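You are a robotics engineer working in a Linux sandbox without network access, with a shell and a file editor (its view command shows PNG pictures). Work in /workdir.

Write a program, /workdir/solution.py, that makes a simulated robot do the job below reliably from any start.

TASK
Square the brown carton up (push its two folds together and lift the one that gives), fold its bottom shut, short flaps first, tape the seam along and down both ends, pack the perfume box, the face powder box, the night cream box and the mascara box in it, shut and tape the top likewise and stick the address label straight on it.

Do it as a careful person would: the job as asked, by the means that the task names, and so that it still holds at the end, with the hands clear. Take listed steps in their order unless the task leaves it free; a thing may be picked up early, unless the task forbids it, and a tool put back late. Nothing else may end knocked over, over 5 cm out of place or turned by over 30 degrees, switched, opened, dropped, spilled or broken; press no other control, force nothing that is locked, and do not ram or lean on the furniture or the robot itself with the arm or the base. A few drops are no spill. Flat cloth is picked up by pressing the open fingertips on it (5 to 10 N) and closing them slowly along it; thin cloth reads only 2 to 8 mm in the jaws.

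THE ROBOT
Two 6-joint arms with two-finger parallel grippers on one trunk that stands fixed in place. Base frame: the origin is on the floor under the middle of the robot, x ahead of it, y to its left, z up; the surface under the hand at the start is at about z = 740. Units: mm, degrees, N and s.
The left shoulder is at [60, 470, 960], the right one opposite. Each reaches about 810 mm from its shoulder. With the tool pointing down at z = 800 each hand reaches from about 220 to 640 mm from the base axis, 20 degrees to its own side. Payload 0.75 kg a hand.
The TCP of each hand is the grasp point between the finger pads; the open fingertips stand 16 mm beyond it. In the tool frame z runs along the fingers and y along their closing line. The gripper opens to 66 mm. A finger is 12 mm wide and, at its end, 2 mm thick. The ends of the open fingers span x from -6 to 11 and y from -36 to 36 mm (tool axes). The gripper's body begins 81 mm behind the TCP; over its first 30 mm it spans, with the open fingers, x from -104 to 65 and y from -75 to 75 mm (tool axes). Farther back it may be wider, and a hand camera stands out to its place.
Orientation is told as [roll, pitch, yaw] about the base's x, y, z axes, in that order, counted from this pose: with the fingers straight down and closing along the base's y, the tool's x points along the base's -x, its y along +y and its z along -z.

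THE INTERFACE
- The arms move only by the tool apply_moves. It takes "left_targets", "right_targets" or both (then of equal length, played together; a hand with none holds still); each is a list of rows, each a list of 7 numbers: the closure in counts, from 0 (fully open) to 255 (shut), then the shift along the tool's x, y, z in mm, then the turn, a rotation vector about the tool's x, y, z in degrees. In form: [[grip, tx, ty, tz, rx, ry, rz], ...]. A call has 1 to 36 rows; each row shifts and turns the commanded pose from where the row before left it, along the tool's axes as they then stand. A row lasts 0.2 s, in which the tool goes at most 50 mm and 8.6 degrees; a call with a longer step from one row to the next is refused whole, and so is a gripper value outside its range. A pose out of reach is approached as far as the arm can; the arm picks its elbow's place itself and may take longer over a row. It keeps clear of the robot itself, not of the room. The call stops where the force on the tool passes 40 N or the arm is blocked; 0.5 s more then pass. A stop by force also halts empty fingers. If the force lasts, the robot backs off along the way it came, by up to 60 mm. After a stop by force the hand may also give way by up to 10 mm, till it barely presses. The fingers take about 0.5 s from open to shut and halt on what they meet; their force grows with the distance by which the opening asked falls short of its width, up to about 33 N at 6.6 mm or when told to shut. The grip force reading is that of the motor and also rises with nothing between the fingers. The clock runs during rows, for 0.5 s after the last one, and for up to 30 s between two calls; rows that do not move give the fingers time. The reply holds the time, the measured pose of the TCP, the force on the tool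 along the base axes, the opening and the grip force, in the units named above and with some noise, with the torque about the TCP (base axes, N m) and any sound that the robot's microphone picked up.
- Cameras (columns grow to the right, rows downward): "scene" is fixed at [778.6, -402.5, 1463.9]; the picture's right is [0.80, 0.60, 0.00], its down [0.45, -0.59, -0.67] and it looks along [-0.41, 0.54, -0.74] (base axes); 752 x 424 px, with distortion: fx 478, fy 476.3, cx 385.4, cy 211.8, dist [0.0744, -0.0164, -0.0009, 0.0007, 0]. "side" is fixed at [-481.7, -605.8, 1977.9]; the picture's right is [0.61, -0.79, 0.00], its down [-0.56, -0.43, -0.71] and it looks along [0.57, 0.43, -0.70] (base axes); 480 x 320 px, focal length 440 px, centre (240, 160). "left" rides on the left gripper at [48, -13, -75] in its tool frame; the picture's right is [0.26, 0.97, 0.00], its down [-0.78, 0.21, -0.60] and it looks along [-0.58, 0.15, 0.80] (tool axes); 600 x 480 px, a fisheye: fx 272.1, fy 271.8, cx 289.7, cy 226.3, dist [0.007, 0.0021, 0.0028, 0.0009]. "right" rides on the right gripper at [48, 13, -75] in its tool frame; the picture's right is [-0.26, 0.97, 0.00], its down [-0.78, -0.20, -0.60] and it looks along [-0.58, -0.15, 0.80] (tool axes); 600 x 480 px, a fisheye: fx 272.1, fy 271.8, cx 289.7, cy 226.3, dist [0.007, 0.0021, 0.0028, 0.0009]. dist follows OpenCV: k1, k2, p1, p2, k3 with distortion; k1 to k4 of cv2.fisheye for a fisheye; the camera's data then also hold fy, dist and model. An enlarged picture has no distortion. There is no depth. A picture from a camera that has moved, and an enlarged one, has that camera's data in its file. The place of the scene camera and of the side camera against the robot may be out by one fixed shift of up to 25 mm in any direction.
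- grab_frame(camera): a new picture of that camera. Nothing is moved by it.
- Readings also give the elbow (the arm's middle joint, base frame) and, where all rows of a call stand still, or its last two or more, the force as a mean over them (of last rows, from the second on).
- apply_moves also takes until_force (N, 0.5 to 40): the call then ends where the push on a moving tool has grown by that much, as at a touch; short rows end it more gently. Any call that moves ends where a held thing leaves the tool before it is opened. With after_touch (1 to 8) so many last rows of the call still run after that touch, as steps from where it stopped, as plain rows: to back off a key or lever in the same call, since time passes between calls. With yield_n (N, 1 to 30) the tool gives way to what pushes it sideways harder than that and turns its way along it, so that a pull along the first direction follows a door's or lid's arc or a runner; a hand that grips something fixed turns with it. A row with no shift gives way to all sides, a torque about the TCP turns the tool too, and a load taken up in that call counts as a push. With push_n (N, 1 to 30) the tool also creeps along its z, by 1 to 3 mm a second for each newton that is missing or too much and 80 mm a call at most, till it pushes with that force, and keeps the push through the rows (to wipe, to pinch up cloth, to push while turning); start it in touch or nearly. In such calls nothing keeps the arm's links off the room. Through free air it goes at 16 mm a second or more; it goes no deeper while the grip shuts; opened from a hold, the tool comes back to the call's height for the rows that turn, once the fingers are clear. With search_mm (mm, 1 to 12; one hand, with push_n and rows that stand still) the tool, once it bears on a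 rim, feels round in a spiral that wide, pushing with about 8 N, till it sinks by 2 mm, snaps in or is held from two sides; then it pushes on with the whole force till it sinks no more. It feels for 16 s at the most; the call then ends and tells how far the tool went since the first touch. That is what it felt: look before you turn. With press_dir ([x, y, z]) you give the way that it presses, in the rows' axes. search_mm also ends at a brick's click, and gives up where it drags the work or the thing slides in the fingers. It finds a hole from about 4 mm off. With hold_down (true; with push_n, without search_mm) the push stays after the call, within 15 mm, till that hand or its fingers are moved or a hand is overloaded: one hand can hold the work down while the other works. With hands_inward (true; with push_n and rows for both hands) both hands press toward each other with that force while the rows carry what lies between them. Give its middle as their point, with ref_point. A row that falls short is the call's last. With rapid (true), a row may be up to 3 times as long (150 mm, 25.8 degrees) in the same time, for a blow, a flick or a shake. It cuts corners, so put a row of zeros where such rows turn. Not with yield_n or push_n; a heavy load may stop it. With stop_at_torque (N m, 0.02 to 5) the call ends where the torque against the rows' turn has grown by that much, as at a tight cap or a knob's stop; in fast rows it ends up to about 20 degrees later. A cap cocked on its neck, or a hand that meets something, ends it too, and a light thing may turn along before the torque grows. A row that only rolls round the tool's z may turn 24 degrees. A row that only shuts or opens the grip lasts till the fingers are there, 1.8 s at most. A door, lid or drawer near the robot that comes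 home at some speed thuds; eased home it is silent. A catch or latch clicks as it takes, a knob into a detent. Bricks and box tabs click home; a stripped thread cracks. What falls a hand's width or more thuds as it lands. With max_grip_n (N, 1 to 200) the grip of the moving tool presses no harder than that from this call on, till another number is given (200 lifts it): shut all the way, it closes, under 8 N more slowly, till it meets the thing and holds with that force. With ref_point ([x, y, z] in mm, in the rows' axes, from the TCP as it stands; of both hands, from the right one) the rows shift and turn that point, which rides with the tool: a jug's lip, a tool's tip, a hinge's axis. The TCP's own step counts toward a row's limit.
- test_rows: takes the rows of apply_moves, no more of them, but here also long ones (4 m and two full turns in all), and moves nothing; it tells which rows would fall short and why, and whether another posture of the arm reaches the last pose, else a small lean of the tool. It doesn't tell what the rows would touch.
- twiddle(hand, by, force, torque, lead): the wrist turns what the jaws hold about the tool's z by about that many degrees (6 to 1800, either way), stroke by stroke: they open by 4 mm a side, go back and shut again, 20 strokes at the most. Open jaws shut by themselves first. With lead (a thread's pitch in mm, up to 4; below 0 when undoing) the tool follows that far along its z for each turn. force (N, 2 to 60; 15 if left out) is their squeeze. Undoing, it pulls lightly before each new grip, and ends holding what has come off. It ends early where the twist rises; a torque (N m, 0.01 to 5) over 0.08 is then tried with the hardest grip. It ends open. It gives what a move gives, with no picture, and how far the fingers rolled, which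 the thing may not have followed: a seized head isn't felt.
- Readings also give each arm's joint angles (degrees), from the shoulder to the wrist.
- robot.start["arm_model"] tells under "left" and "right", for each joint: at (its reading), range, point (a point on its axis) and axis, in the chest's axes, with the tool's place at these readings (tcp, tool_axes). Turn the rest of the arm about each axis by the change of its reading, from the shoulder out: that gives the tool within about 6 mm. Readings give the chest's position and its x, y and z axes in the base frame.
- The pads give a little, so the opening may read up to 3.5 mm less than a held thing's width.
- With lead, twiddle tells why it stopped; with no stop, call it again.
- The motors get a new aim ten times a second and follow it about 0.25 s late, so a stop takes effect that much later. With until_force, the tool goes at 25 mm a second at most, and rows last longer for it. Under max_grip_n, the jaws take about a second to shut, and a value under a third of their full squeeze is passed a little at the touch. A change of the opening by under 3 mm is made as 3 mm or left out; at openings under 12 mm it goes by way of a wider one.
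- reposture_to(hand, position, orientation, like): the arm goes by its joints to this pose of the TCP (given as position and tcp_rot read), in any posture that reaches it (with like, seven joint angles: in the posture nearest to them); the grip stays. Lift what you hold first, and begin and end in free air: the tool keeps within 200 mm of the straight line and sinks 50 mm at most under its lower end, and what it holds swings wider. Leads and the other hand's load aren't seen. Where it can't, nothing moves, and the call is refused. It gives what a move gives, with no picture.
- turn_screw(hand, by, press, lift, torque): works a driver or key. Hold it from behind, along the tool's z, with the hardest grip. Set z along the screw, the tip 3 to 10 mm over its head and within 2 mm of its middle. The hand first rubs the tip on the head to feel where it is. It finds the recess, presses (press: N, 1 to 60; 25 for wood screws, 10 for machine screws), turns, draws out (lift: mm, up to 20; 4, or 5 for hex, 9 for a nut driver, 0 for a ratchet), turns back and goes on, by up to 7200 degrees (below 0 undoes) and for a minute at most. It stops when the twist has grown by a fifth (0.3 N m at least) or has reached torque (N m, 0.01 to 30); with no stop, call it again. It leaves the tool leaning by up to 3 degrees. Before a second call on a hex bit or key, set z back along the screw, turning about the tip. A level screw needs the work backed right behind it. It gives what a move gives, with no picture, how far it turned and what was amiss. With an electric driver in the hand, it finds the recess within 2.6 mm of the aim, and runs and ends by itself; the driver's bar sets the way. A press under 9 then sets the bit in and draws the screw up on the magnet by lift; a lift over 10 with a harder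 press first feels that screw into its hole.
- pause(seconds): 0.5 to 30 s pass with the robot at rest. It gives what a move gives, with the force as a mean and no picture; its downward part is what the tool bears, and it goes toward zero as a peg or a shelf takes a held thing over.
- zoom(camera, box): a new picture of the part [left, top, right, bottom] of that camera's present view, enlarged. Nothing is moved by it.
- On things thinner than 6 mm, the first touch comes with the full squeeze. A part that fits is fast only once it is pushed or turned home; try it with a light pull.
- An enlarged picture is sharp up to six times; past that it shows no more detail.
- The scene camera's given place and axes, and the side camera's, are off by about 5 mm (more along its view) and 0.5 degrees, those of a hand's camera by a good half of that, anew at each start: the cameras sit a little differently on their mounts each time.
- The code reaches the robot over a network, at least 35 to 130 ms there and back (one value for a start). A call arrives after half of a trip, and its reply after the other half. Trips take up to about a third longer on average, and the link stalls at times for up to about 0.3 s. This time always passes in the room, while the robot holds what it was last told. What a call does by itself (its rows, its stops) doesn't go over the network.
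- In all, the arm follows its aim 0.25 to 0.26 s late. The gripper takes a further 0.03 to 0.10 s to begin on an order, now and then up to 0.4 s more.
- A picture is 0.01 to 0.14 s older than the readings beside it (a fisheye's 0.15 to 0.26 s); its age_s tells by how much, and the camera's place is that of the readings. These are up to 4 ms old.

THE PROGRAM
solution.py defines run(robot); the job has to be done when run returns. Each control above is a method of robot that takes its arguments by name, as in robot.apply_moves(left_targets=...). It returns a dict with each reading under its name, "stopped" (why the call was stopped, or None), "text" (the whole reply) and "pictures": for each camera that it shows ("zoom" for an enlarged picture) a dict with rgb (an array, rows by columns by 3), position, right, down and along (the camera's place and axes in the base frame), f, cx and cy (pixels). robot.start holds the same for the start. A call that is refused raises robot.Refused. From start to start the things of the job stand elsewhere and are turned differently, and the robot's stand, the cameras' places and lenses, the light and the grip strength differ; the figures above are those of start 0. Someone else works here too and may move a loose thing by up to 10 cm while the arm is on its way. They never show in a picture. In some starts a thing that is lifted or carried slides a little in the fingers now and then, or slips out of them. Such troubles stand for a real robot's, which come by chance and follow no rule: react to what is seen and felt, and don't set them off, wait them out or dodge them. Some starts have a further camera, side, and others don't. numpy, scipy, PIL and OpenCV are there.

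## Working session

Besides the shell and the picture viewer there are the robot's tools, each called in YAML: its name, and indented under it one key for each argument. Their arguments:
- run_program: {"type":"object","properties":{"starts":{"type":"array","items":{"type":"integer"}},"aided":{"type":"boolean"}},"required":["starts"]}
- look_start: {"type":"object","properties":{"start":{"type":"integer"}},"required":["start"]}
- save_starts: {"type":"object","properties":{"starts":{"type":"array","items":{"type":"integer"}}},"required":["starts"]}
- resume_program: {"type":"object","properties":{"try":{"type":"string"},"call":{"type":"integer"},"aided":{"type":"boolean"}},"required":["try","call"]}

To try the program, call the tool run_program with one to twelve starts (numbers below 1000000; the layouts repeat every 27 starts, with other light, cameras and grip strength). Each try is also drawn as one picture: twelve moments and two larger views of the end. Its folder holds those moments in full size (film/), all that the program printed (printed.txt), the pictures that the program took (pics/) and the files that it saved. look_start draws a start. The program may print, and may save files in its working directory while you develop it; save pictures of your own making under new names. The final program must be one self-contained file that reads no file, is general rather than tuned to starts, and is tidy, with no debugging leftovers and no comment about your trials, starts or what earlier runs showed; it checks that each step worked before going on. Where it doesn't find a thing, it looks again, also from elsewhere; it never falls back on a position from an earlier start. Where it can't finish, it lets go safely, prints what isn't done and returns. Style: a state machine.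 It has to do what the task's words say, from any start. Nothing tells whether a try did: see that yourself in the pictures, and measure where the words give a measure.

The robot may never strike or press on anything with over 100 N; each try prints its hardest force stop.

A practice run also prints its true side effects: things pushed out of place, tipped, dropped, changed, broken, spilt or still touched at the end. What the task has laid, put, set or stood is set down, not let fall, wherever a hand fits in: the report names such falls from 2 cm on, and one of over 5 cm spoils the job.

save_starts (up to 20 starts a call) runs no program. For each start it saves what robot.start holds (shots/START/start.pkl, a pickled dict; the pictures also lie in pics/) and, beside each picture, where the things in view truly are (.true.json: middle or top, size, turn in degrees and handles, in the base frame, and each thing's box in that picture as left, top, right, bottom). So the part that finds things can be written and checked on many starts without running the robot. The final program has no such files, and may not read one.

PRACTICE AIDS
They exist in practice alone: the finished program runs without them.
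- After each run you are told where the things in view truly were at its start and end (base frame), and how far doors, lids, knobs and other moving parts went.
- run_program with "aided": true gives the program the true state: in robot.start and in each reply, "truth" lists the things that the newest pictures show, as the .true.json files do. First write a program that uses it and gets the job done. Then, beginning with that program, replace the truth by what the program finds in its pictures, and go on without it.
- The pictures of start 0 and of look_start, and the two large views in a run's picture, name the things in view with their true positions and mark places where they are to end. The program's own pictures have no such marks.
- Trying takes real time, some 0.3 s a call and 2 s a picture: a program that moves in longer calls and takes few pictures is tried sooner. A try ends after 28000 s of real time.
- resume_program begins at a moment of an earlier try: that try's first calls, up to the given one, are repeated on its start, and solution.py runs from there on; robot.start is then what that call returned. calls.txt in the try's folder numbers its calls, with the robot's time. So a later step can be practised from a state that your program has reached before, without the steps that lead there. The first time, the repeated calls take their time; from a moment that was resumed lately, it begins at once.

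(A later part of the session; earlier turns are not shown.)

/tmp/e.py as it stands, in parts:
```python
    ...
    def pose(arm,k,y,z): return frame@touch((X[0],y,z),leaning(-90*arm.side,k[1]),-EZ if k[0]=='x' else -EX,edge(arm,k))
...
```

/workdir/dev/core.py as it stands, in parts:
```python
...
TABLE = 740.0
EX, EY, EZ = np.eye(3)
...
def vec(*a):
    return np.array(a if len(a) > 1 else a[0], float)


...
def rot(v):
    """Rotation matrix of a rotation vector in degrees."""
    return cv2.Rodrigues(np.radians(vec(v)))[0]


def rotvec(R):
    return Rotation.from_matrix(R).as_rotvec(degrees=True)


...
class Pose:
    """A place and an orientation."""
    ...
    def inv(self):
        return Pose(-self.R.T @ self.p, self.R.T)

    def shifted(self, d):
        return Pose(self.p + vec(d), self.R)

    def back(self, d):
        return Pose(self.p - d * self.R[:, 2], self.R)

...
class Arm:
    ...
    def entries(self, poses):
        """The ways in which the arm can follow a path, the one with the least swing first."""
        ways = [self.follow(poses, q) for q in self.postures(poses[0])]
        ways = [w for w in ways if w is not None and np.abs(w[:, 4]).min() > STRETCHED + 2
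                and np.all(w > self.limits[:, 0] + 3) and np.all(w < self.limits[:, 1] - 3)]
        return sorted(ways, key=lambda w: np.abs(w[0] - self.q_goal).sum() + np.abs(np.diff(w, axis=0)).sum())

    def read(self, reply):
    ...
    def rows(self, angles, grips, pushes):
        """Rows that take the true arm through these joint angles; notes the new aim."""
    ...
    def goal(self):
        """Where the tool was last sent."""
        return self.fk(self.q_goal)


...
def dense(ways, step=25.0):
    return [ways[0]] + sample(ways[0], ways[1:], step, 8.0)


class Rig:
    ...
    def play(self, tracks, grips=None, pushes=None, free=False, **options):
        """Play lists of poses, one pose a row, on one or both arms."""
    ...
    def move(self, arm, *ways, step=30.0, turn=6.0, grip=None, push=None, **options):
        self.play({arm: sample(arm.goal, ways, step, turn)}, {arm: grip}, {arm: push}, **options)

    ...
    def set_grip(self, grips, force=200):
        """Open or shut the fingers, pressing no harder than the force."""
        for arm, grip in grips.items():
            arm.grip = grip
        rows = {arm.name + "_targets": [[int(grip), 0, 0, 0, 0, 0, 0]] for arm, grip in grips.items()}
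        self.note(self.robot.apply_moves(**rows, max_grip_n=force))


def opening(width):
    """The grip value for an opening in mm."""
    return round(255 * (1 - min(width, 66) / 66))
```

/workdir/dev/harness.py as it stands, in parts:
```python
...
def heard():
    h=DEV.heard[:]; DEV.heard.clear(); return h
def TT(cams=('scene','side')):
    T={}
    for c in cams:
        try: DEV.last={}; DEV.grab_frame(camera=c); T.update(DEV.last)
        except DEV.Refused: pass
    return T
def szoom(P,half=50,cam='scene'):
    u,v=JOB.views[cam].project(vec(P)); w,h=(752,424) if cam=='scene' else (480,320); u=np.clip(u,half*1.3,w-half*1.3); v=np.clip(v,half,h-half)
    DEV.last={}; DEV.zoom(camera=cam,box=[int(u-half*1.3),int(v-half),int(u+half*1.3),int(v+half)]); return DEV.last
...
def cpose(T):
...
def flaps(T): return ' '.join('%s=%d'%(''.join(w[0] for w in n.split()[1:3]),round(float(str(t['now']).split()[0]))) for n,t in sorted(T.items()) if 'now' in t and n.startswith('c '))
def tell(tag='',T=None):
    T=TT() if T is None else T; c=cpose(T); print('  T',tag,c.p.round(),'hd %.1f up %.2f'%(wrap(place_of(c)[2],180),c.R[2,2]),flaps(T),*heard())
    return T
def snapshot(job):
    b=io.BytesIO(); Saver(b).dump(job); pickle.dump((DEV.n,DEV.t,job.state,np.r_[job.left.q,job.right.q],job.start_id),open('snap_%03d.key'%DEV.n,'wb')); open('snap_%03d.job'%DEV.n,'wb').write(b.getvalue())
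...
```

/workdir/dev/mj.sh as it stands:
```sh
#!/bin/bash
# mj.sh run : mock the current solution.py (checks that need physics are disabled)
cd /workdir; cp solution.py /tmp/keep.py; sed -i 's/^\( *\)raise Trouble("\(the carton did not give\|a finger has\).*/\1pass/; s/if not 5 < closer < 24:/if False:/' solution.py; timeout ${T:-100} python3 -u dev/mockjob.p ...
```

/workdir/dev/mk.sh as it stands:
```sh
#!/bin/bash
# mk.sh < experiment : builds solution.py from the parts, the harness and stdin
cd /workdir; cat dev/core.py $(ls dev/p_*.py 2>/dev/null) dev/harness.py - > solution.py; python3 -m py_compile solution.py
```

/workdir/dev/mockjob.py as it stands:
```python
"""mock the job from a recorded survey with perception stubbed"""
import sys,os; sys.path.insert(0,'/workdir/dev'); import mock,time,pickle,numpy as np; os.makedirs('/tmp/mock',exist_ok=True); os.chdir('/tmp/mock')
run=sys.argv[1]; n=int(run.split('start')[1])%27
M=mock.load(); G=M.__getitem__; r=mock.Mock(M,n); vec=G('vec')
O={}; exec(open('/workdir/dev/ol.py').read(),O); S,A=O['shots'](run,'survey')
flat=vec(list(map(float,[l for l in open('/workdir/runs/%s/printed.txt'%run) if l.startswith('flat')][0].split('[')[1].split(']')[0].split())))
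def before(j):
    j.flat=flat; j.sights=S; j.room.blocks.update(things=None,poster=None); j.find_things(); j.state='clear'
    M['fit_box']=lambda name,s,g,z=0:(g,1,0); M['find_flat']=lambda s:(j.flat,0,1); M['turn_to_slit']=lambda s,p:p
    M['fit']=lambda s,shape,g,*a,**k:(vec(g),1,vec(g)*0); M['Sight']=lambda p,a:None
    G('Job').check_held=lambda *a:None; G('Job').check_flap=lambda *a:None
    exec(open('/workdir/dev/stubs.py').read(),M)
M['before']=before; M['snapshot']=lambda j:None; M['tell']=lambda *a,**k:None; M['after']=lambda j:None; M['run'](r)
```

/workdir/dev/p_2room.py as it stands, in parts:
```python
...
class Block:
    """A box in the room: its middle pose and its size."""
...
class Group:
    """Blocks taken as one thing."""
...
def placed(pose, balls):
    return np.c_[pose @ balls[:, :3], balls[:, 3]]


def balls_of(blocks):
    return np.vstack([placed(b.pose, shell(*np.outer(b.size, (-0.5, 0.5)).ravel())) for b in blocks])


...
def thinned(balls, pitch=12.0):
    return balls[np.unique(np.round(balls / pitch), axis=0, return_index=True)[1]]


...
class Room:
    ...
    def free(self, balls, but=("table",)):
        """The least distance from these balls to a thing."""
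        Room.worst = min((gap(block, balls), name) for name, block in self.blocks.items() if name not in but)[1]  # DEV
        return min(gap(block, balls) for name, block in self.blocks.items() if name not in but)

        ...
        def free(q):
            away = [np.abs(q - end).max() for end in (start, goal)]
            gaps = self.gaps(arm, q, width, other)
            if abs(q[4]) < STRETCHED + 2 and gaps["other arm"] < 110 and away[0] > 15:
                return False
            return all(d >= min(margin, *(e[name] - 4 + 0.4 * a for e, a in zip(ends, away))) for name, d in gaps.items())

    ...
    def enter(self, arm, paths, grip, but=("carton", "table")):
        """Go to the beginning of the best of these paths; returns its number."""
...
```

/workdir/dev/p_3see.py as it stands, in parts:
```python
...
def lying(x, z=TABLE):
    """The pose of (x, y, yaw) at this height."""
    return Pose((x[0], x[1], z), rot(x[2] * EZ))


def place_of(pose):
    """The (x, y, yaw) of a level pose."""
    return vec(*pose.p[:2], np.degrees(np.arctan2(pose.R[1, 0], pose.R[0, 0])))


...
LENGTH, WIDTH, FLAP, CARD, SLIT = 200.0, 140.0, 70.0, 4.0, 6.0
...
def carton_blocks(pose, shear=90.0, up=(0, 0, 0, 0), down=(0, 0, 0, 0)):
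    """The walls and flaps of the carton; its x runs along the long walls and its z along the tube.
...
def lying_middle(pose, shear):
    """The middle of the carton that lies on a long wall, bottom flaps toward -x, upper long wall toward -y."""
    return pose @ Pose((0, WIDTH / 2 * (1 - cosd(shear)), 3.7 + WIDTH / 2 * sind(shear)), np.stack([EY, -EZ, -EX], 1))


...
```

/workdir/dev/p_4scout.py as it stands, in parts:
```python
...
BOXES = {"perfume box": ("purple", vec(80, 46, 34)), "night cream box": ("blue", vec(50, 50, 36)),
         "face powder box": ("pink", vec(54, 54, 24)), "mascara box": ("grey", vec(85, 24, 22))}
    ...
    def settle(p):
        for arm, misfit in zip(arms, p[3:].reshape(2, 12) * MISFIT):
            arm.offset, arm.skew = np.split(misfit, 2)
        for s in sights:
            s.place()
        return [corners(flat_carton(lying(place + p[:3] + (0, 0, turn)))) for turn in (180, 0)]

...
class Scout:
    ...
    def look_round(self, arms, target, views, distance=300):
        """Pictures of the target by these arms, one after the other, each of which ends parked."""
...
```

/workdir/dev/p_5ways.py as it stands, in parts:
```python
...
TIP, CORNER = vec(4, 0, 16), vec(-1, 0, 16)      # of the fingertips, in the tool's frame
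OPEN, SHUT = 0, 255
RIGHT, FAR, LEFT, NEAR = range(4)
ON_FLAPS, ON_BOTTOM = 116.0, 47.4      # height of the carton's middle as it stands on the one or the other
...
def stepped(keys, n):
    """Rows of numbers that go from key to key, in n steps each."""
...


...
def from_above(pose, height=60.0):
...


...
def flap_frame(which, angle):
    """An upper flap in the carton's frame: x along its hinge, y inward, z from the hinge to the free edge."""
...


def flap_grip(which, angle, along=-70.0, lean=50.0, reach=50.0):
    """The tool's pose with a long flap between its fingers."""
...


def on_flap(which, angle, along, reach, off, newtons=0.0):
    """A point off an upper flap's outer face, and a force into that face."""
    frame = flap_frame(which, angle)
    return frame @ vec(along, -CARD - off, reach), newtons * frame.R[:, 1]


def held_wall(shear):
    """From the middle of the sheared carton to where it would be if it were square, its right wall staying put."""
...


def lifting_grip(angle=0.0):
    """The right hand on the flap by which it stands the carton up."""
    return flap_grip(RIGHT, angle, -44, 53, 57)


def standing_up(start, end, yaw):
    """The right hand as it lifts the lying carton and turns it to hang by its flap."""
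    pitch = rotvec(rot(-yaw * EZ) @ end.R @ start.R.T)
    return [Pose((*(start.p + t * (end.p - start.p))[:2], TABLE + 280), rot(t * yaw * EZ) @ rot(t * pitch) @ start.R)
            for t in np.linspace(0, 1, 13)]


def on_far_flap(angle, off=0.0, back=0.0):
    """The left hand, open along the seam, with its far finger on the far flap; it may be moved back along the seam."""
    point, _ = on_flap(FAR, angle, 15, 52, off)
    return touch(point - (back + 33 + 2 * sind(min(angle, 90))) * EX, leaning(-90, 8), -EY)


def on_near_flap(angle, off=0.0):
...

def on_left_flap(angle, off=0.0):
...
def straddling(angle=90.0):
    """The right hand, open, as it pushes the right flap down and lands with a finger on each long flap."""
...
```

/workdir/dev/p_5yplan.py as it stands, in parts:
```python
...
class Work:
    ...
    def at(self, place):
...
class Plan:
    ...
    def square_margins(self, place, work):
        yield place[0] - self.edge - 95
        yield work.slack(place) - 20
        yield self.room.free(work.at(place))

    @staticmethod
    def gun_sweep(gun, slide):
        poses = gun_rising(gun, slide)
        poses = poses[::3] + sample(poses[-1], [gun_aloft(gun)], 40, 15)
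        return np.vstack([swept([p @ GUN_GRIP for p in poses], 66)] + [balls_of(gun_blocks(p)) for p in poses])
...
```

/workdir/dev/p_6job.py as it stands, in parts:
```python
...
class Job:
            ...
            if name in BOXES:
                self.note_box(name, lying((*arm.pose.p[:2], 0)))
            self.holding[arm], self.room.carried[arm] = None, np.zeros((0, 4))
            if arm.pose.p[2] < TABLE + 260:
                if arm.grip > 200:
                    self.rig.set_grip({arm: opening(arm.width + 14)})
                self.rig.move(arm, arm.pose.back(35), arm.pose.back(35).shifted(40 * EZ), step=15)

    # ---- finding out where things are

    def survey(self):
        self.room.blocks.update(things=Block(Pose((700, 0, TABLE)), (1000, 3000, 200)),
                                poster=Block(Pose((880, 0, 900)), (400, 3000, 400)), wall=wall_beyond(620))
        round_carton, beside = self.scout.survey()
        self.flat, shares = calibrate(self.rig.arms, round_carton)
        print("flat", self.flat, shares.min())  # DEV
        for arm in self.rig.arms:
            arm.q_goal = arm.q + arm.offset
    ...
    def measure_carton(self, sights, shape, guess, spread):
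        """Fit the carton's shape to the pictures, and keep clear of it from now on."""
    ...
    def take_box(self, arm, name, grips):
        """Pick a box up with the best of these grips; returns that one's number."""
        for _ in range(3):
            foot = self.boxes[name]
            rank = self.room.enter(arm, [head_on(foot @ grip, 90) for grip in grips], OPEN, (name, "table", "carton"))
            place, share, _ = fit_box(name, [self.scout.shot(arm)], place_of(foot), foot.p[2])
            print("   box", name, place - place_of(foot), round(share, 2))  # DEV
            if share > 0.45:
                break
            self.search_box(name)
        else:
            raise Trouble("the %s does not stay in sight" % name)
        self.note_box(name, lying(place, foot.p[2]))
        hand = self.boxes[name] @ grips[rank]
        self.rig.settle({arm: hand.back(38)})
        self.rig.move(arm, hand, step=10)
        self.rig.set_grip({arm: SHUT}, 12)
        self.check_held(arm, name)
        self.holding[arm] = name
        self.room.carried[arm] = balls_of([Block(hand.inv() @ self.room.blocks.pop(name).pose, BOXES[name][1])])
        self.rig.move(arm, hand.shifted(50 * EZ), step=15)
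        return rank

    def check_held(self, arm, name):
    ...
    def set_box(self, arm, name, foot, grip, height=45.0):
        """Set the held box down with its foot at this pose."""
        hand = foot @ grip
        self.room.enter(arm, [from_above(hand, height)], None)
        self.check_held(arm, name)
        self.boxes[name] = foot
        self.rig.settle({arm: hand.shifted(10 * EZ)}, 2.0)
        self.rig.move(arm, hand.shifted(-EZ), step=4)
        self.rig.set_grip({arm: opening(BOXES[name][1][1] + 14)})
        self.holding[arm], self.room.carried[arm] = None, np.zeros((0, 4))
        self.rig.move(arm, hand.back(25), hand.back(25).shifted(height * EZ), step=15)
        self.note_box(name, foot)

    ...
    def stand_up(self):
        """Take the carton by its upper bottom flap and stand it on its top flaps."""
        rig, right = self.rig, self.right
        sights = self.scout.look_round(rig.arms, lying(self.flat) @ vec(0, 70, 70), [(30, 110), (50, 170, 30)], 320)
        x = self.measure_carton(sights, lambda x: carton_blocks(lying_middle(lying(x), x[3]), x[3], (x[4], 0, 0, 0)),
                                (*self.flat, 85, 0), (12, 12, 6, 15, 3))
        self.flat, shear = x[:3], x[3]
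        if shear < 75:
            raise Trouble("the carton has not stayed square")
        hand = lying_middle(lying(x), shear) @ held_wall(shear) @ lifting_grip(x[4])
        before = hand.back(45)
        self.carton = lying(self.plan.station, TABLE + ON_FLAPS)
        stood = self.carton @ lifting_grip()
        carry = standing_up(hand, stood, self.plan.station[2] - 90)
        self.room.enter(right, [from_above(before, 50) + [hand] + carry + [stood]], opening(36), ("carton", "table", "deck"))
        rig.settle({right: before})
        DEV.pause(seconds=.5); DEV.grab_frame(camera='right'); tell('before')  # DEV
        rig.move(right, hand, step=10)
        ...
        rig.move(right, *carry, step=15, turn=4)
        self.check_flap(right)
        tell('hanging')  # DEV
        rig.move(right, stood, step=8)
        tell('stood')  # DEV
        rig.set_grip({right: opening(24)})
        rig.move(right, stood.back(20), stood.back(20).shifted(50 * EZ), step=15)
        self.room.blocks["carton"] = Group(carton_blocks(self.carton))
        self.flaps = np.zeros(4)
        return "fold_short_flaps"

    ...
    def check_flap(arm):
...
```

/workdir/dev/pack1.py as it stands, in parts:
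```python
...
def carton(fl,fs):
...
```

```bash
cd /workdir; python3 - <<'EOF'
s=open('dev/p_5ways.py').read()
a=s.index("def standing_up"); b=s.index("def on_far_flap")
s=s[:a]+s[b:]
s=s.replace("flap_grip(RIGHT, angle, -44, 53, 57)","flap_grip(RIGHT, angle, -35, 45, 56)")
open('dev/p_5ways.py','w').write(s)
s=open('dev/p_6job.py').read()
a=s.index("        hand = lying_middle(lying(x), shear) @ held_wall"); b=s.index("        self.flaps = np.zeros(4)")
s=s[:a]+'''        middle, grip = lying_middle(lying(x), shear), held_wall(shear) @ lifting_grip(x[4])
        hand = middle @ grip
        before = hand.shifted(45 * middle.R[:, 2])
        self.room.enter(right, [from_above(before, 50) + [hand, hand.shifted(130 * EZ)]], opening(36), ("carton", "table", "deck"))
        rig.settle({right: before})
        rig.move(right, hand, step=10)
        rig.set_grip({right: SHUT})
        self.check_flap(right)
        self.take_up(right, "carton", hand, 130)
        tell('hanging')  # DEV
        self.carton = lying(self.plan.station, TABLE + ON_FLAPS)
        stood = self.carton @ grip
        self.room.enter(right, [from_above(stood, 90)], None)
        self.check_flap(right)
        tell('hanging')  # DEV
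        rig.move(right, stood, step=8)
        tell('stood')  # DEV
        self.let_go(right, 24, stood.shifted(50 * EZ))
        self.room.blocks["carton"] = Group(carton_blocks(self.carton))
'''+s[b:]
s=s.replace("""        self.holding[arm] = name
        self.room.carried[arm] = balls_of([Block(hand.inv() @ self.room.blocks.pop(name).pose, BOXES[name][1])])
        self.rig.move(arm, hand.shifted(50 * EZ), step=15)
        return rank
""","""        self.take_up(arm, name, hand, 50)
        return rank
""")
s=s.replace("""        self.rig.set_grip({arm: opening(BOXES[name][1][1] + 14)})
        self.holding[arm], self.room.carried[arm] = None, np.zeros((0, 4))
        self.rig.move(arm, hand.back(25), hand.back(25).shifted(height * EZ), step=15)
""","""        self.let_go(arm, BOXES[name][1][1] + 14, hand.back(25), hand.back(25).shifted(height * EZ))
""")
s=s.replace('''    # ---- finding out where things are
''','''    def take_up(self, arm, name, hand, height):
        """Lift the thing that the hand has gripped at this pose."""
        thing = self.room.blocks.pop(name)
        self.holding[arm] = name
        self.room.carried[arm] = placed(hand.inv(), thinned(balls_of(getattr(thing, "blocks", [thing])), 18))
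        self.rig.move(arm, hand.shifted(height * EZ), step=15)

    def let_go(self, arm, width, *ways):
        self.rig.set_grip({arm: opening(width)})
        self.holding[arm], self.room.carried[arm] = None, np.zeros((0, 4))
        self.rig.move(arm, *ways, step=15)

    # ---- finding out where things are
''')
open('dev/p_6job.py','w').write(s)
s=open('dev/p_5yplan.py').read()
s=s.replace("""        yield self.room.free(work.at(place))

    @staticmethod
    def gun_sweep""","""        yield self.room.free(work.at(place))
        hand = lying_middle(lying(place), 85) @ held_wall(85) @ lifting_grip()
        yield 15 if self.rig.right.entries(dense([hand.shifted((-45, 0, 50)), hand.shifted(-45 * EX), hand, hand.shifted(130 * EZ)])) else -30

    @staticmethod
    def gun_sweep""")
open('dev/p_5yplan.py','w').write(s)
EOF
grep -E '^ *(33[89]|34[0-3]) ' runs/093_start6/calls.txt; for f in 032 0; do :; done
```

```text
338 615.5 s grab_frame
339 619.1 s apply_moves
340 620.1 s pause
341 620.2 s grab_frame
342 620.2 s grab_frame
343 624.7 s apply_moves
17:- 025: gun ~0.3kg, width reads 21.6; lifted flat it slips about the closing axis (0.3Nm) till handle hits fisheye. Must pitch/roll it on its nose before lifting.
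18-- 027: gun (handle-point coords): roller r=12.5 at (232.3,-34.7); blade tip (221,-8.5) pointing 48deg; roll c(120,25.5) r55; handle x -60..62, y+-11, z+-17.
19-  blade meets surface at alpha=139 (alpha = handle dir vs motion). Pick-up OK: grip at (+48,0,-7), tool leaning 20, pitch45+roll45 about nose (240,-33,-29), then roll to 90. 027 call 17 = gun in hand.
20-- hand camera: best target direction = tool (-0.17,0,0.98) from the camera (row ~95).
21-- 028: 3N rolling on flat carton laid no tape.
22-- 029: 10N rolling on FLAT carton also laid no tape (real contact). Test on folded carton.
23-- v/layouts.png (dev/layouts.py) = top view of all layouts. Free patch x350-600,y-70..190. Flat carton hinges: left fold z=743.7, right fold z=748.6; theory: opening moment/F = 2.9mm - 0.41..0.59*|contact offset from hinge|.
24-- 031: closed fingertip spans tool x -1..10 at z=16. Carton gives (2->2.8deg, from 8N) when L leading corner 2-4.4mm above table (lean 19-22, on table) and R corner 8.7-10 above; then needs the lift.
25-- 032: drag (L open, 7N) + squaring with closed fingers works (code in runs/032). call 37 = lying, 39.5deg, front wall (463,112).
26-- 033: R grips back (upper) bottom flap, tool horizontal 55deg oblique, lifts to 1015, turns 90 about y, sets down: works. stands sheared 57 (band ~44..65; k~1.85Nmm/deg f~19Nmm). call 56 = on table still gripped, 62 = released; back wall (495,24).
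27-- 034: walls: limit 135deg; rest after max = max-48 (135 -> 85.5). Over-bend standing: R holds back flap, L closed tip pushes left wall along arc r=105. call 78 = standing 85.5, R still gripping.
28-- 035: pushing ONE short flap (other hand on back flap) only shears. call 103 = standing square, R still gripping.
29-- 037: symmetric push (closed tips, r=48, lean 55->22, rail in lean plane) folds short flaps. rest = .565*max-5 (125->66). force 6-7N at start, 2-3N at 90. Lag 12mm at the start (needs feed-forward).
--
```

```bash
cd /workdir; for r in 039 040 064 065; do echo "#### $r"; awk '/^def run/{p=1} p' runs/${r}_start1/solution.py | cut -c1-260; done; grep -v '^-----' runs/065_start1/printed.txt | cut -c1-170 | head -40
```

```text
#### 039
def run(robot):
    g=mkrig(robot); L,R=g.arms; room=Room(g); R.grip=170
    T=TT(g); S=station(T); print(S,heading(S),flaps(T))
    room.blocks['carton']=Block.standing(S.p,heading(S),(208,148,232))
    def G(f,d=0): return S@Pose((-70,-72,162+50),tool_axes((sind(50),0,-cosd(50)),x=-EZ)).back(d).turned(-f*EX,(0,-70,162))
    reach(room,R,[G(0,70),G(0),G(20),G(40),G(65),G(65,70)],100); g.move(R,G(0),step=12); g.set_grip(R,255); print(R.width)
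    def P(z): return S@Pose((0,10,z),tool_axes((0,-sind(15),-cosd(15)),x=-EZ))@Pose(-TIP)
    reach(room,L,[P(260),P(150)],70); print(L.width)
    g.move(L,P(200),free=True); g.move(L,P(178),step=8); g.set_grip(L,0); T=TT(g,('side',)); print(flaps(T),L.width,L.force)
    for z in (170,162,154,146):
        g.move(L,P(z),step=3,push=((0,0,-6),TIP)); T=TT(g,('side',)); print(z,flaps(T),L.width,L.force,L.pose.p-L.goal.p)
    for f in (15,35):
        g.move(R,G(f),turn=3); T=TT(g,('side',)); print(f,flaps(T),R.width,R.force,R.pose.p-R.goal.p)
    g.set_grip(L,110); g.move(L,P(260)); T=TT(g,('side',)); print('L out',flaps(T))
    g.move(L,P(260).shifted((-50,120,20)))
    for f in (50,65):
        g.move(R,G(f),turn=3); T=TT(g,('side',)); print(f,flaps(T),R.width,R.force,R.pose.p-R.goal.p)
    g.move(R,G(40),turn=3); g.set_grip(R,200); g.move(R,G(40,70),step=12); T=TT(g); print('R out',flaps(T),station(T),heading(station(T)))
    end()
#### 040
def run(robot):
    g=mkrig(robot); L,R=g.arms; room=Room(g)
    T=TT(g); S=station(T); print(S,heading(S),flaps(T))
    room.blocks['carton']=Block.standing(S.p,heading(S),(208,148,232))
    def at(a,f,off=0,s=-35):
        n=EY*a.side; lam=np.interp(f,[0,90],[55,40]); up=-n*sind(f)+EZ*cosd(f); out=n*cosd(f)+EZ*sind(f)
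        return S@Pose(vec(s,70*a.side,162)+up*52+out*(6+off),tool_axes(-n*sind(lam)-EZ*cosd(lam),x=-EZ))@Pose(-TIP)
    def F(a,f,N): return (S.R@(-N*(EY*a.side*cosd(f)+EZ*sind(f))),TIP)
    reach(room,R,[at(R,26,50),at(R,26),at(R,45),at(R,90)],255); reach(room,L,[at(L,0,50),at(L,0),at(L,45),at(L,90)],255)
    g.move_both([at(L,0,10)],[at(R,26,10)],free=True)
    K=[(0,26,0,0),(6,52,5,6),(35,66,7,7),(65,80,7,7),(90,90,7,7)]
    for k0,k1 in zip(K,K[1:]):
        ks=[vec(k0)+(vec(k1)-k0)*t for t in list(np.linspace(0,1,7))+[1]]
        g.play({a:[at(a,k[i]) for k in ks] for i,a in enumerate(g.arms)},pushes={a:[F(a,k[i],k[2+i]) for k in ks] for i,a in enumerate(g.arms)})
        T=TT(g,('side',)); print(k1,flaps(T),L.force,L.pose.p-L.goal.p,R.force,R.pose.p-R.goal.p)
    g.play({R:[at(R,f) for f in np.linspace(90,25,10)]}); T=TT(g); S=station(T); print(flaps(T),S,heading(S))
    def H1(f): return S@Pose(vec(62,-50,162)+vec(0,sind(f),cosd(f))*50+vec(0,-cosd(f),sind(f))*4,tool_axes((cosd(54)*cosd(48),sind(54)*cosd(48),-sind(48)),x=-EZ))@Pose(-TIP)
    g.move(R,H1(25),grip=0,free=True); fs=list(np.linspace(25,90,12))+[90]
    g.play({R:[H1(f) for f in fs]},pushes={R:[((0,0,-np.interp(f,[45,90],[0,12])),TIP) for f in fs]})
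    T=TT(g,('side',)); print('hold',flaps(T),R.force,R.pose.p-R.goal.p)
    g.move(L,L.goal.back(60)); T=TT(g); S=station(T); print('L off',flaps(T),S,heading(S),R.force,R.pose.p-R.goal.p)
    room.blocks['carton']=Block.standing(S.p,heading(S),(208,148,170))
    take_gun(g,room); show(g,'gun')
    w=[gunp((-135,0,116),68,EX),gunp((-116,0,116),68,EX),gunp((-116,0,166),68,EX),gunp((-104,0,178),75,EX),gunp((60,0,178),70,EX),gunp((104,0,178),50,EX),gunp((116,0,111),45,EX)]
    print(reach(room,L,[S@p@HOLD for p in w])); g.move(L,L.goal,free=True); T=TT(g); print(T['red tape gun'],S@w[0]@vec(-139.3,52.7,0))
    end()
#### 064
def run(robot):
  try:
    global HOLD
    g=mkrig(robot); L,R=g.arms; room=Room(g); HOLD=Pose((234.2,-32.8,0)).inv()@GRIP
    T=TT(g); S=station(T); szoom(g,S@(-104,0,140),45,'scene')
    HOLD=gunhold(g,T,'start'); carry_gun(room,L); RC=HOLD.inv().p
    st={'t':0}
    W=lambda s,z,a: S@gunp((s,st['t'],z),a,EX)@HOLD
    def to(s,z,a,f=(0,0),step=5,pic=0):
        why=g.move(L,W(s,z,a),step=step,turn=3,push=(S.R@(f[0],0,f[1]),RC)); T=TT(g,('scene',)); G=S.inv()@L.pose@HOLD.inv(); tr=trueroller(T,S)
        print(vec(s,z,a),vec(f),'read',G.p,round(np.degrees(np.arctan2(-G.R[2,0],-G.R[0,0])),1),'true',tr,'F',S.R.T@L.force,'w',L.width,(S.inv()@station(T).p)[:2],heard())
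        if pic: szoom(g,L.pose@RC,45,pic)
        if why or abs(tr[1])>22: raise Trouble(why)
        return G.p
    P2=S@Pose((15,-61,166),tool_axes((0,sind(55),-cosd(55)),x=-EZ))@Pose(-TIP)
    g.move(R,R.pose.shifted((0,0,15)),step=5)
    g.move(R,P2.shifted(S.R@(25,-10,15)),P2.shifted((0,0,10)),step=15); g.move(R,P2,P2,step=5,push=((0,0,-18),TIP))
    D=3
    for s,a in ((-55,78),(-20,70),(15,60),(50,48),(80,35),(98,28)):
        p=to(s,178,a,(D,-6),7); D=np.clip(D+.2*(s-p[0]),0,9)
    for k in range(6):
        p=to(114,176,26,(D,-5),4)
        if p[0]>111: break
        D+=1
    to(116,162,25,(-3,-3),4); to(116,156,25,(-8,-3),3); to(116,144,25,(-9,-4),3); to(116,130,25,(-9,-4),3); to(116,116,25,(-9,-4),3,'scene')
  finally: end()
#### 065
def run(robot):
  try:
    global HOLD
    g=mkrig(robot); L,R=g.arms; room=Room(g); HOLD=Pose((234.2,-32.8,0)).inv()@GRIP
    T=TT(g); S=station(T)
    carry_gun(room,L); RC=HOLD.inv().p
    W=lambda s,z,a: S@gunp((s,0,z),a,EX)@HOLD
    def to(s,z,a,f=(0,0),step=5,pic=0):
        why=g.move(L,W(s,z,a),step=step,turn=3,push=(S.R@(f[0],0,f[1]),RC)); T=TT(g,('scene',)); G=S.inv()@L.pose@HOLD.inv(); tr=trueroller(T,S)
        print(vec(s,z,a),vec(f),'read',G.p,round(np.degrees(np.arctan2(-G.R[2,0],-G.R[0,0])),1),'true',tr,'F',S.R.T@L.force,'w',L.width,(S.inv()@station(T).p)[:2],heard())
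        if pic: szoom(g,L.pose@RC,45,pic)
        return G.p
    to(116,140,25,(-9,-1),3); to(116,128,25,(-9,-1),3)
    for a in (35,42,48,54,60,66): to(116,128,a,(-5,-1),3)
    to(150,135,60); to(150,260,60,step=15)
    g.move(R,R.pose.shifted((0,0,20)),R.pose.shifted((0,-150,100)),step=15)
    szoom(g,S@(0,0,140),80,'scene'); szoom(g,S@(0,0,140),50,'side')
    P=lookp(R,S@(190,-190,270),S@(104,0,130),-EZ); room.blocks['c']=Block(S@Pose((0,0,83)),(210,150,166))
    print(R.postures(P)); reach(room,R,[P,P.back(5)],but=()); zoomat(g,R,S@(104,0,130),90)
  finally: end()
restored 0.49
[116. 140.  25.] [-9. -1.] read [102.1   3.5 134.8] 23.9 true [116.4   8.9 102.8  33.4] F [ 6.9 -0.3 -2.7] w 23.6 [0. 0.] ['rip']
[116. 128.  25.] [-9. -1.] read [101.9   2.6 123.1] 24.0 true [116.3   6.1  90.6  33.5] F [ 5.4  0.6 -1.7] w 23.6 [-0.1 -0.1] []
[116. 128.  35.] [-5. -1.] read [100.   12.1  63.4] 30.8 true [117.4  15.5  33.   40.2] F [-2.   1.6 -2.3] w 23.8 [-0.2  1.1] ['stopped in row 12 (left hand): the arm was
[116. 128.  42.] [-5. -1.] read [ 81.2  -2.1 107. ] 39.4 true [103.2   2.9  79.   48.9] F [ 7.9 -5.8 -7.6] w 23.8 [-30.4  -0.1] []
[116. 128.  48.] [-5. -1.] read [ 79.8  -2.8 106.8] 45.0 true [104.2   2.1  82.3  54.6] F [ 7.9 -5.9 -6.4] w 23.8 [-30.4  -0.1] []
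[116. 128.  54.] [-5. -1.] read [ 82.5  -2.2 107.7] 50.9 true [108.7   2.9  85.9  60.3] F [ 7.7 -5.6 -6.2] w 23.6 [-31.4   0.1] []
[116. 128.  60.] [-5. -1.] read [ 78.6  -4.2 108.2] 56.2 true [106.1  -1.8  89.2  65.5] F [ 6.7 -6.1 -6.5] w 23.6 [-40.5   1.1] []
[116. 128.  66.] [-5. -1.] read [ 78.3  -4.8 107.2] 62.2 true [109.1  -0.9  90.6  71.8] F [ 6.5 -5.9 -6.4] w 23.6 [-47.8   1.7] []
[150. 135.  60.] [0. 0.] read [144.    1.4 118.9] 61.3 true [173.8   3.3 101.6  70.7] F [-6.3  5.2 -4. ] w 23.6 [-48.    1.9] ['snap']
[150. 260.  60.] [0. 0.] read [145.1   0.6 230.2] 60.3 true [174.4   3.3 212.6  69.6] F [-1.2  1.6 -6.2] w 23.6 [-48.    1.9] []
[]
Traceback (most recent call last):
  File "solution.py", line 723, in run
    print(R.postures(P)); reach(room,R,[P,P.back(5)],but=()); zoomat(g,R,S@(104,0,130),90)
                          ~~~~~^^^^^^^^^^^^^^^^^^^^^^^^^^^^^
  File "solution.py", line 654, in reach
    path,qs,gap=room.choose(a,[dense(ways)],but=but); room.travel(a,qs[0],grip); return gap
                ~~~~~~~~~~~^^^^^^^^^^^^^^^^^^^^^^^^^
  File "solution.py", line 559, in choose
    raise Trouble("the %s arm does not reach %s" % (arm.name, paths[0][-1].p.round()))
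<run_path>.Trouble: the right arm does not reach [625.  -0. 996.]
```

```bash
cd /workdir
python3 - <<'EOF'
s=open('dev/p_6job.py').read()
s=s.replace("""        self.flaps = np.zeros(4)
        return "fold_short_flaps"
""","""        self.shear, self.flaps = shear, np.zeros(4)
        return "fold_short_flaps"
""")
s+='''
    # ---- shutting the carton

    @property
    def upright(self):
        return self.carton.p[2] < TABLE + 80

    def see_carton(self, arms, views=((30, 110), (55, 170, 30)), spread=12):
        """Measure where the standing carton is, and how its upper flaps stand."""
        z, down = self.carton.p[2], [90 * self.upright] * 4
        sights = self.scout.look_round(arms, self.carton.p + 30 * EZ, views, 330)
        x = self.measure_carton(sights, lambda x: carton_blocks(lying(x, z), x[3], x[4:], down),
                                (*place_of(self.carton), self.shear, *self.flaps), (10, 10, 5, 3, *[spread] * 4))
        self.carton, self.shear, self.flaps = lying(x, z), x[3], x[4:]
        check_carton(self)  # DEV

    def press(self, rows):
        """Play rows of a pose and a push of the fingertips, both in the carton's frame."""
        self.rig.play({arm: [self.carton @ pose for pose, _ in steps] for arm, steps in rows.items()},
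                      pushes={arm: [(self.carton.R @ force, TIP) for _, force in steps] for arm, steps in rows.items()})

    def enter(self, arm, poses, grip):
        """Go to the first of these poses of the carton's frame, so that the arm can follow them all."""
        self.room.enter(arm, [[self.carton @ pose for pose in poses]], grip)

    def move(self, arm, *poses, **options):
        self.rig.move(arm, *[self.carton @ pose for pose in poses], **options)

    def note_flaps(self, *angles):
        self.flaps = vec(angles)
        self.room.blocks["carton"] = Group(carton_blocks(self.carton, self.shear, angles, [90 * self.upright] * 4))

    def fold_short_flaps(self):
        """Fold both short flaps at once, then hold both down with the left hand."""
        rig, left, right = self.rig, self.left, self.right
        self.see_carton(rig.arms)
        hands = {left: (FAR, on_far_flap, OPEN), right: (NEAR, on_near_flap, SHUT)}
        keys = {}
        for arm, (which, hand, grip) in hands.items():
            start = self.flaps[which]
            self.enter(arm, from_above(hand(start, 22), 45) + [hand(a) for a in (start, 50, 105)], grip)
            self.move(arm, hand(start, 22), step=15)
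            keys[arm] = [(start, 8, 0), (start, 0, 0), (start + 2, 0, 6), *[(max(a, start + 2), 0, n) for a, n in FOLDING]]
        rig.settle({arm: self.carton @ hand(self.flaps[which], 8) for arm, (which, hand, _) in hands.items()}, 1.5)
        self.press({arm: [(hand(angle, off), into_flap(which, angle, newtons)) for angle, off, newtons in stepped(keys[arm], 4)]
                    for arm, (which, hand, _) in hands.items()})
        report(self, "short")  # DEV
        self.press({left: [(on_far_flap(92, 0, back), -vec(1, 0, down)) for back, down in stepped([(0, 1), (13, 2), (13, 4)], 5)]})
        report(self, "slid")  # DEV
        self.move(right, on_near_flap(92, 12), on_near_flap(92, 12).back(70), step=12)
        report(self, "R off")  # DEV
        self.note_flaps(self.flaps[RIGHT], 90, self.flaps[LEFT], 90)
        return "fold_long_flaps"

    def fold_long_flaps(self):
        """Fold the right flap far enough to keep the short ones down, then the left one, and hold both with the right hand."""
        rig, left, right = self.rig, self.left, self.right
        start, lean = self.flaps[RIGHT], 60 if self.upright else 50
        grips = [flap_grip(RIGHT, angle, lean=lean) for angle in (start, 38, 65)]
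        self.enter(right, [grips[0].back(65)] + grips + [grips[-1].back(65)], opening(30))
        self.move(right, grips[0], step=10)
        rig.set_grip({right: SHUT})
        self.check_flap(right)
        self.move(right, *[flap_grip(RIGHT, angle, lean=lean) for angle in np.linspace(start, 38, 5)], turn=3)
        report(self, "right 38")  # DEV
        rig.move(left, left.goal.shifted(15 * EZ), left.goal.shifted(95 * EZ), step=12)
        start = self.flaps[LEFT]
        self.note_flaps(38, 88, start, 88)
        self.enter(left, from_above(on_left_flap(start, 22), 45) + [on_left_flap(a) for a in (start, 45, 90)], SHUT)
        self.move(left, on_left_flap(start, 22), step=15)
        keys = [(start, 22, 0), (start, 0, 0), (start + 2, 0, 6), (max(start + 2, 20), 0, 6), (max(start + 2, 45), 0, 5), (70, 0, 5), (90, 0, 7)]
        self.press({left: [(on_left_flap(angle, off), into_flap(LEFT, angle, newtons)) for angle, off, newtons in stepped(keys, 5)]})
        report(self, "left 90")  # DEV
        self.move(right, *[flap_grip(RIGHT, angle, lean=lean) for angle in (52, 65, 52, 38)], turn=3)
        self.let_go(right, 18, self.carton @ grips[1].back(70))
        report(self, "R out")  # DEV
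        self.note_flaps(34, 90, 90, 90)
        self.enter(right, [straddling(22).back(30)] + [straddling(a) for a in (22, 45, 70, 90)], OPEN)
        self.move(right, straddling(22), step=12)
        keys = stepped([(22, 0), (45, 1), (70, 5), (90, 12), (90, 12)], 5)
        self.press({right: [(straddling(angle), -newtons * EZ) for angle, newtons in keys]})
        rig.move(left, left.goal.back(20), left.goal.back(70), step=15)
        report(self, "held")  # DEV
        self.shear = 90
        self.note_flaps(90, 90, 90, 90)
        return "take_gun"
'''
open('dev/p_6job.py','w').write(s)
s=open('dev/p_5ways.py').read()
s=s.replace('''def on_flap(which, angle, along, reach, off, newtons=0.0):
    """A point off an upper flap's outer face, and a force into that face."""
    frame = flap_frame(which, angle)
    return frame @ vec(along, -CARD - off, reach), newtons * frame.R[:, 1]
''','''def on_flap(which, angle, along, reach, off):
    """A point off an upper flap's outer face."""
    return flap_frame(which, angle) @ vec(along, -CARD - off, reach)


def into_flap(which, angle, newtons):
    return newtons * flap_frame(which, angle).R[:, 1]


FOLDING = [(22, 5.5), (45, 4.5), (68, 3.5), (90, 2.5), (104, 2.5), (92, 1.5)]      # a short flap's angle and the push it takes
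''')
s=s.replace("point, _ = on_flap","point = on_flap")
open('dev/p_5ways.py','w').write(s)
s=open('dev/harness.py').read()
s=s.replace("def snapshot(job):",'''def truecarton(job,T):
    c=cpose(T)
    if c.R[2,2]<0: c=c@Pose(R=rot((180,0,0)))
    if c.R[:,0]@job.carton.R[:,0]<0: c=c@Pose(R=rot((0,0,180)))
    return c
def check_carton(job,T=None):
    T=T or TT(); d=job.carton.inv()@truecarton(job,T); print('  true-seen',d.p,rotvec(d.R),flaps(T))
def report(job,tag,zoom=0):
    T=TT(('side',))
    if len(T)<9: T=TT(('scene',))|T
    if zoom: szoom(job.carton.p+(0,0,50),zoom)
    d=job.carton.inv()@truecarton(job,T); k='b' if not job.upright else 't'
    print('  R',tag,'moved',d.p.round(),rotvec(d.R).round(),*[w for w in flaps(T).split() if w[1]==k or w[:2]=='lw'],*[a.name[0]+' %s F%s w%.1f'%((job.carton.R.T@(a.pose.p-a.goal.p)).round(),(job.carton.R.T@a.force).round(),a.width) for a in job.rig.arms if a.pose.p[2]<TABLE+300],*heard())
def snapshot(job):''')
open('dev/harness.py','w').write(s)
s=open('dev/mockjob.py').read()
s=s.replace("M['tell']=lambda","M['tell']=M['report']=M['check_carton']=lambda")
open('dev/mockjob.py','w').write(s)
EOF
(echo "END='take_gun'"; cat dev/std.txt) | dev/mk.sh; for s in 6; do dev/mj.sh 073_start$s 2>&1 | sed -n '/== stand_up/,$p' | cut -c1-130; done
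```

```text
== stand_up (call 165, 321 s)
   carton [460. 105. -10.  85.   0.] 1 [ 0.  0. -0.  0.  0.]
   enter right 0 [  79.   51.   74. -120.   54.   44.] [  74.   43.   72. -117.   45.   36.] 185
   enter right 0 [ 67.  24.  70. -36.  55.  55.] [ 67.  27.  82. -44.  44.  68.] 90
== fold_short_flaps (call 193, 382 s)
   carton [385. 105.  24.  85.   0.   0.   0.   0.] 1 [0. 0. 0. 0. 0. 0. 0. 0.]
   enter left 0 [ 36.  25.  65.   4.  83. 150.] [ 45.  22.  90.   3.  60. 157.] 182
   enter right 0 [ 83.  24.  80. 129. -57.  -9.] [ 77.  39.  76. 123. -46.  -3.] 63
== fold_long_flaps (call 221, 442 s)
   enter right 0 [ 75.  15.  97. -55.  47.  83.] [ 88.  60.  43. -72.  97.  34.] 46
   enter left 0 [ 28.  -5. 113.  40.  59. -80.] [ 36.  13. 108.  46.  45. -85.] 174
   enter right 0 [ 49.  43.  48.  24.  54. -38.] [ 53.  56.  37.  22.  51. -34.] 155
== end at take_gun (call 248, 515 s)
----------------------------------------------------------------------------------------------------------------------------------
```

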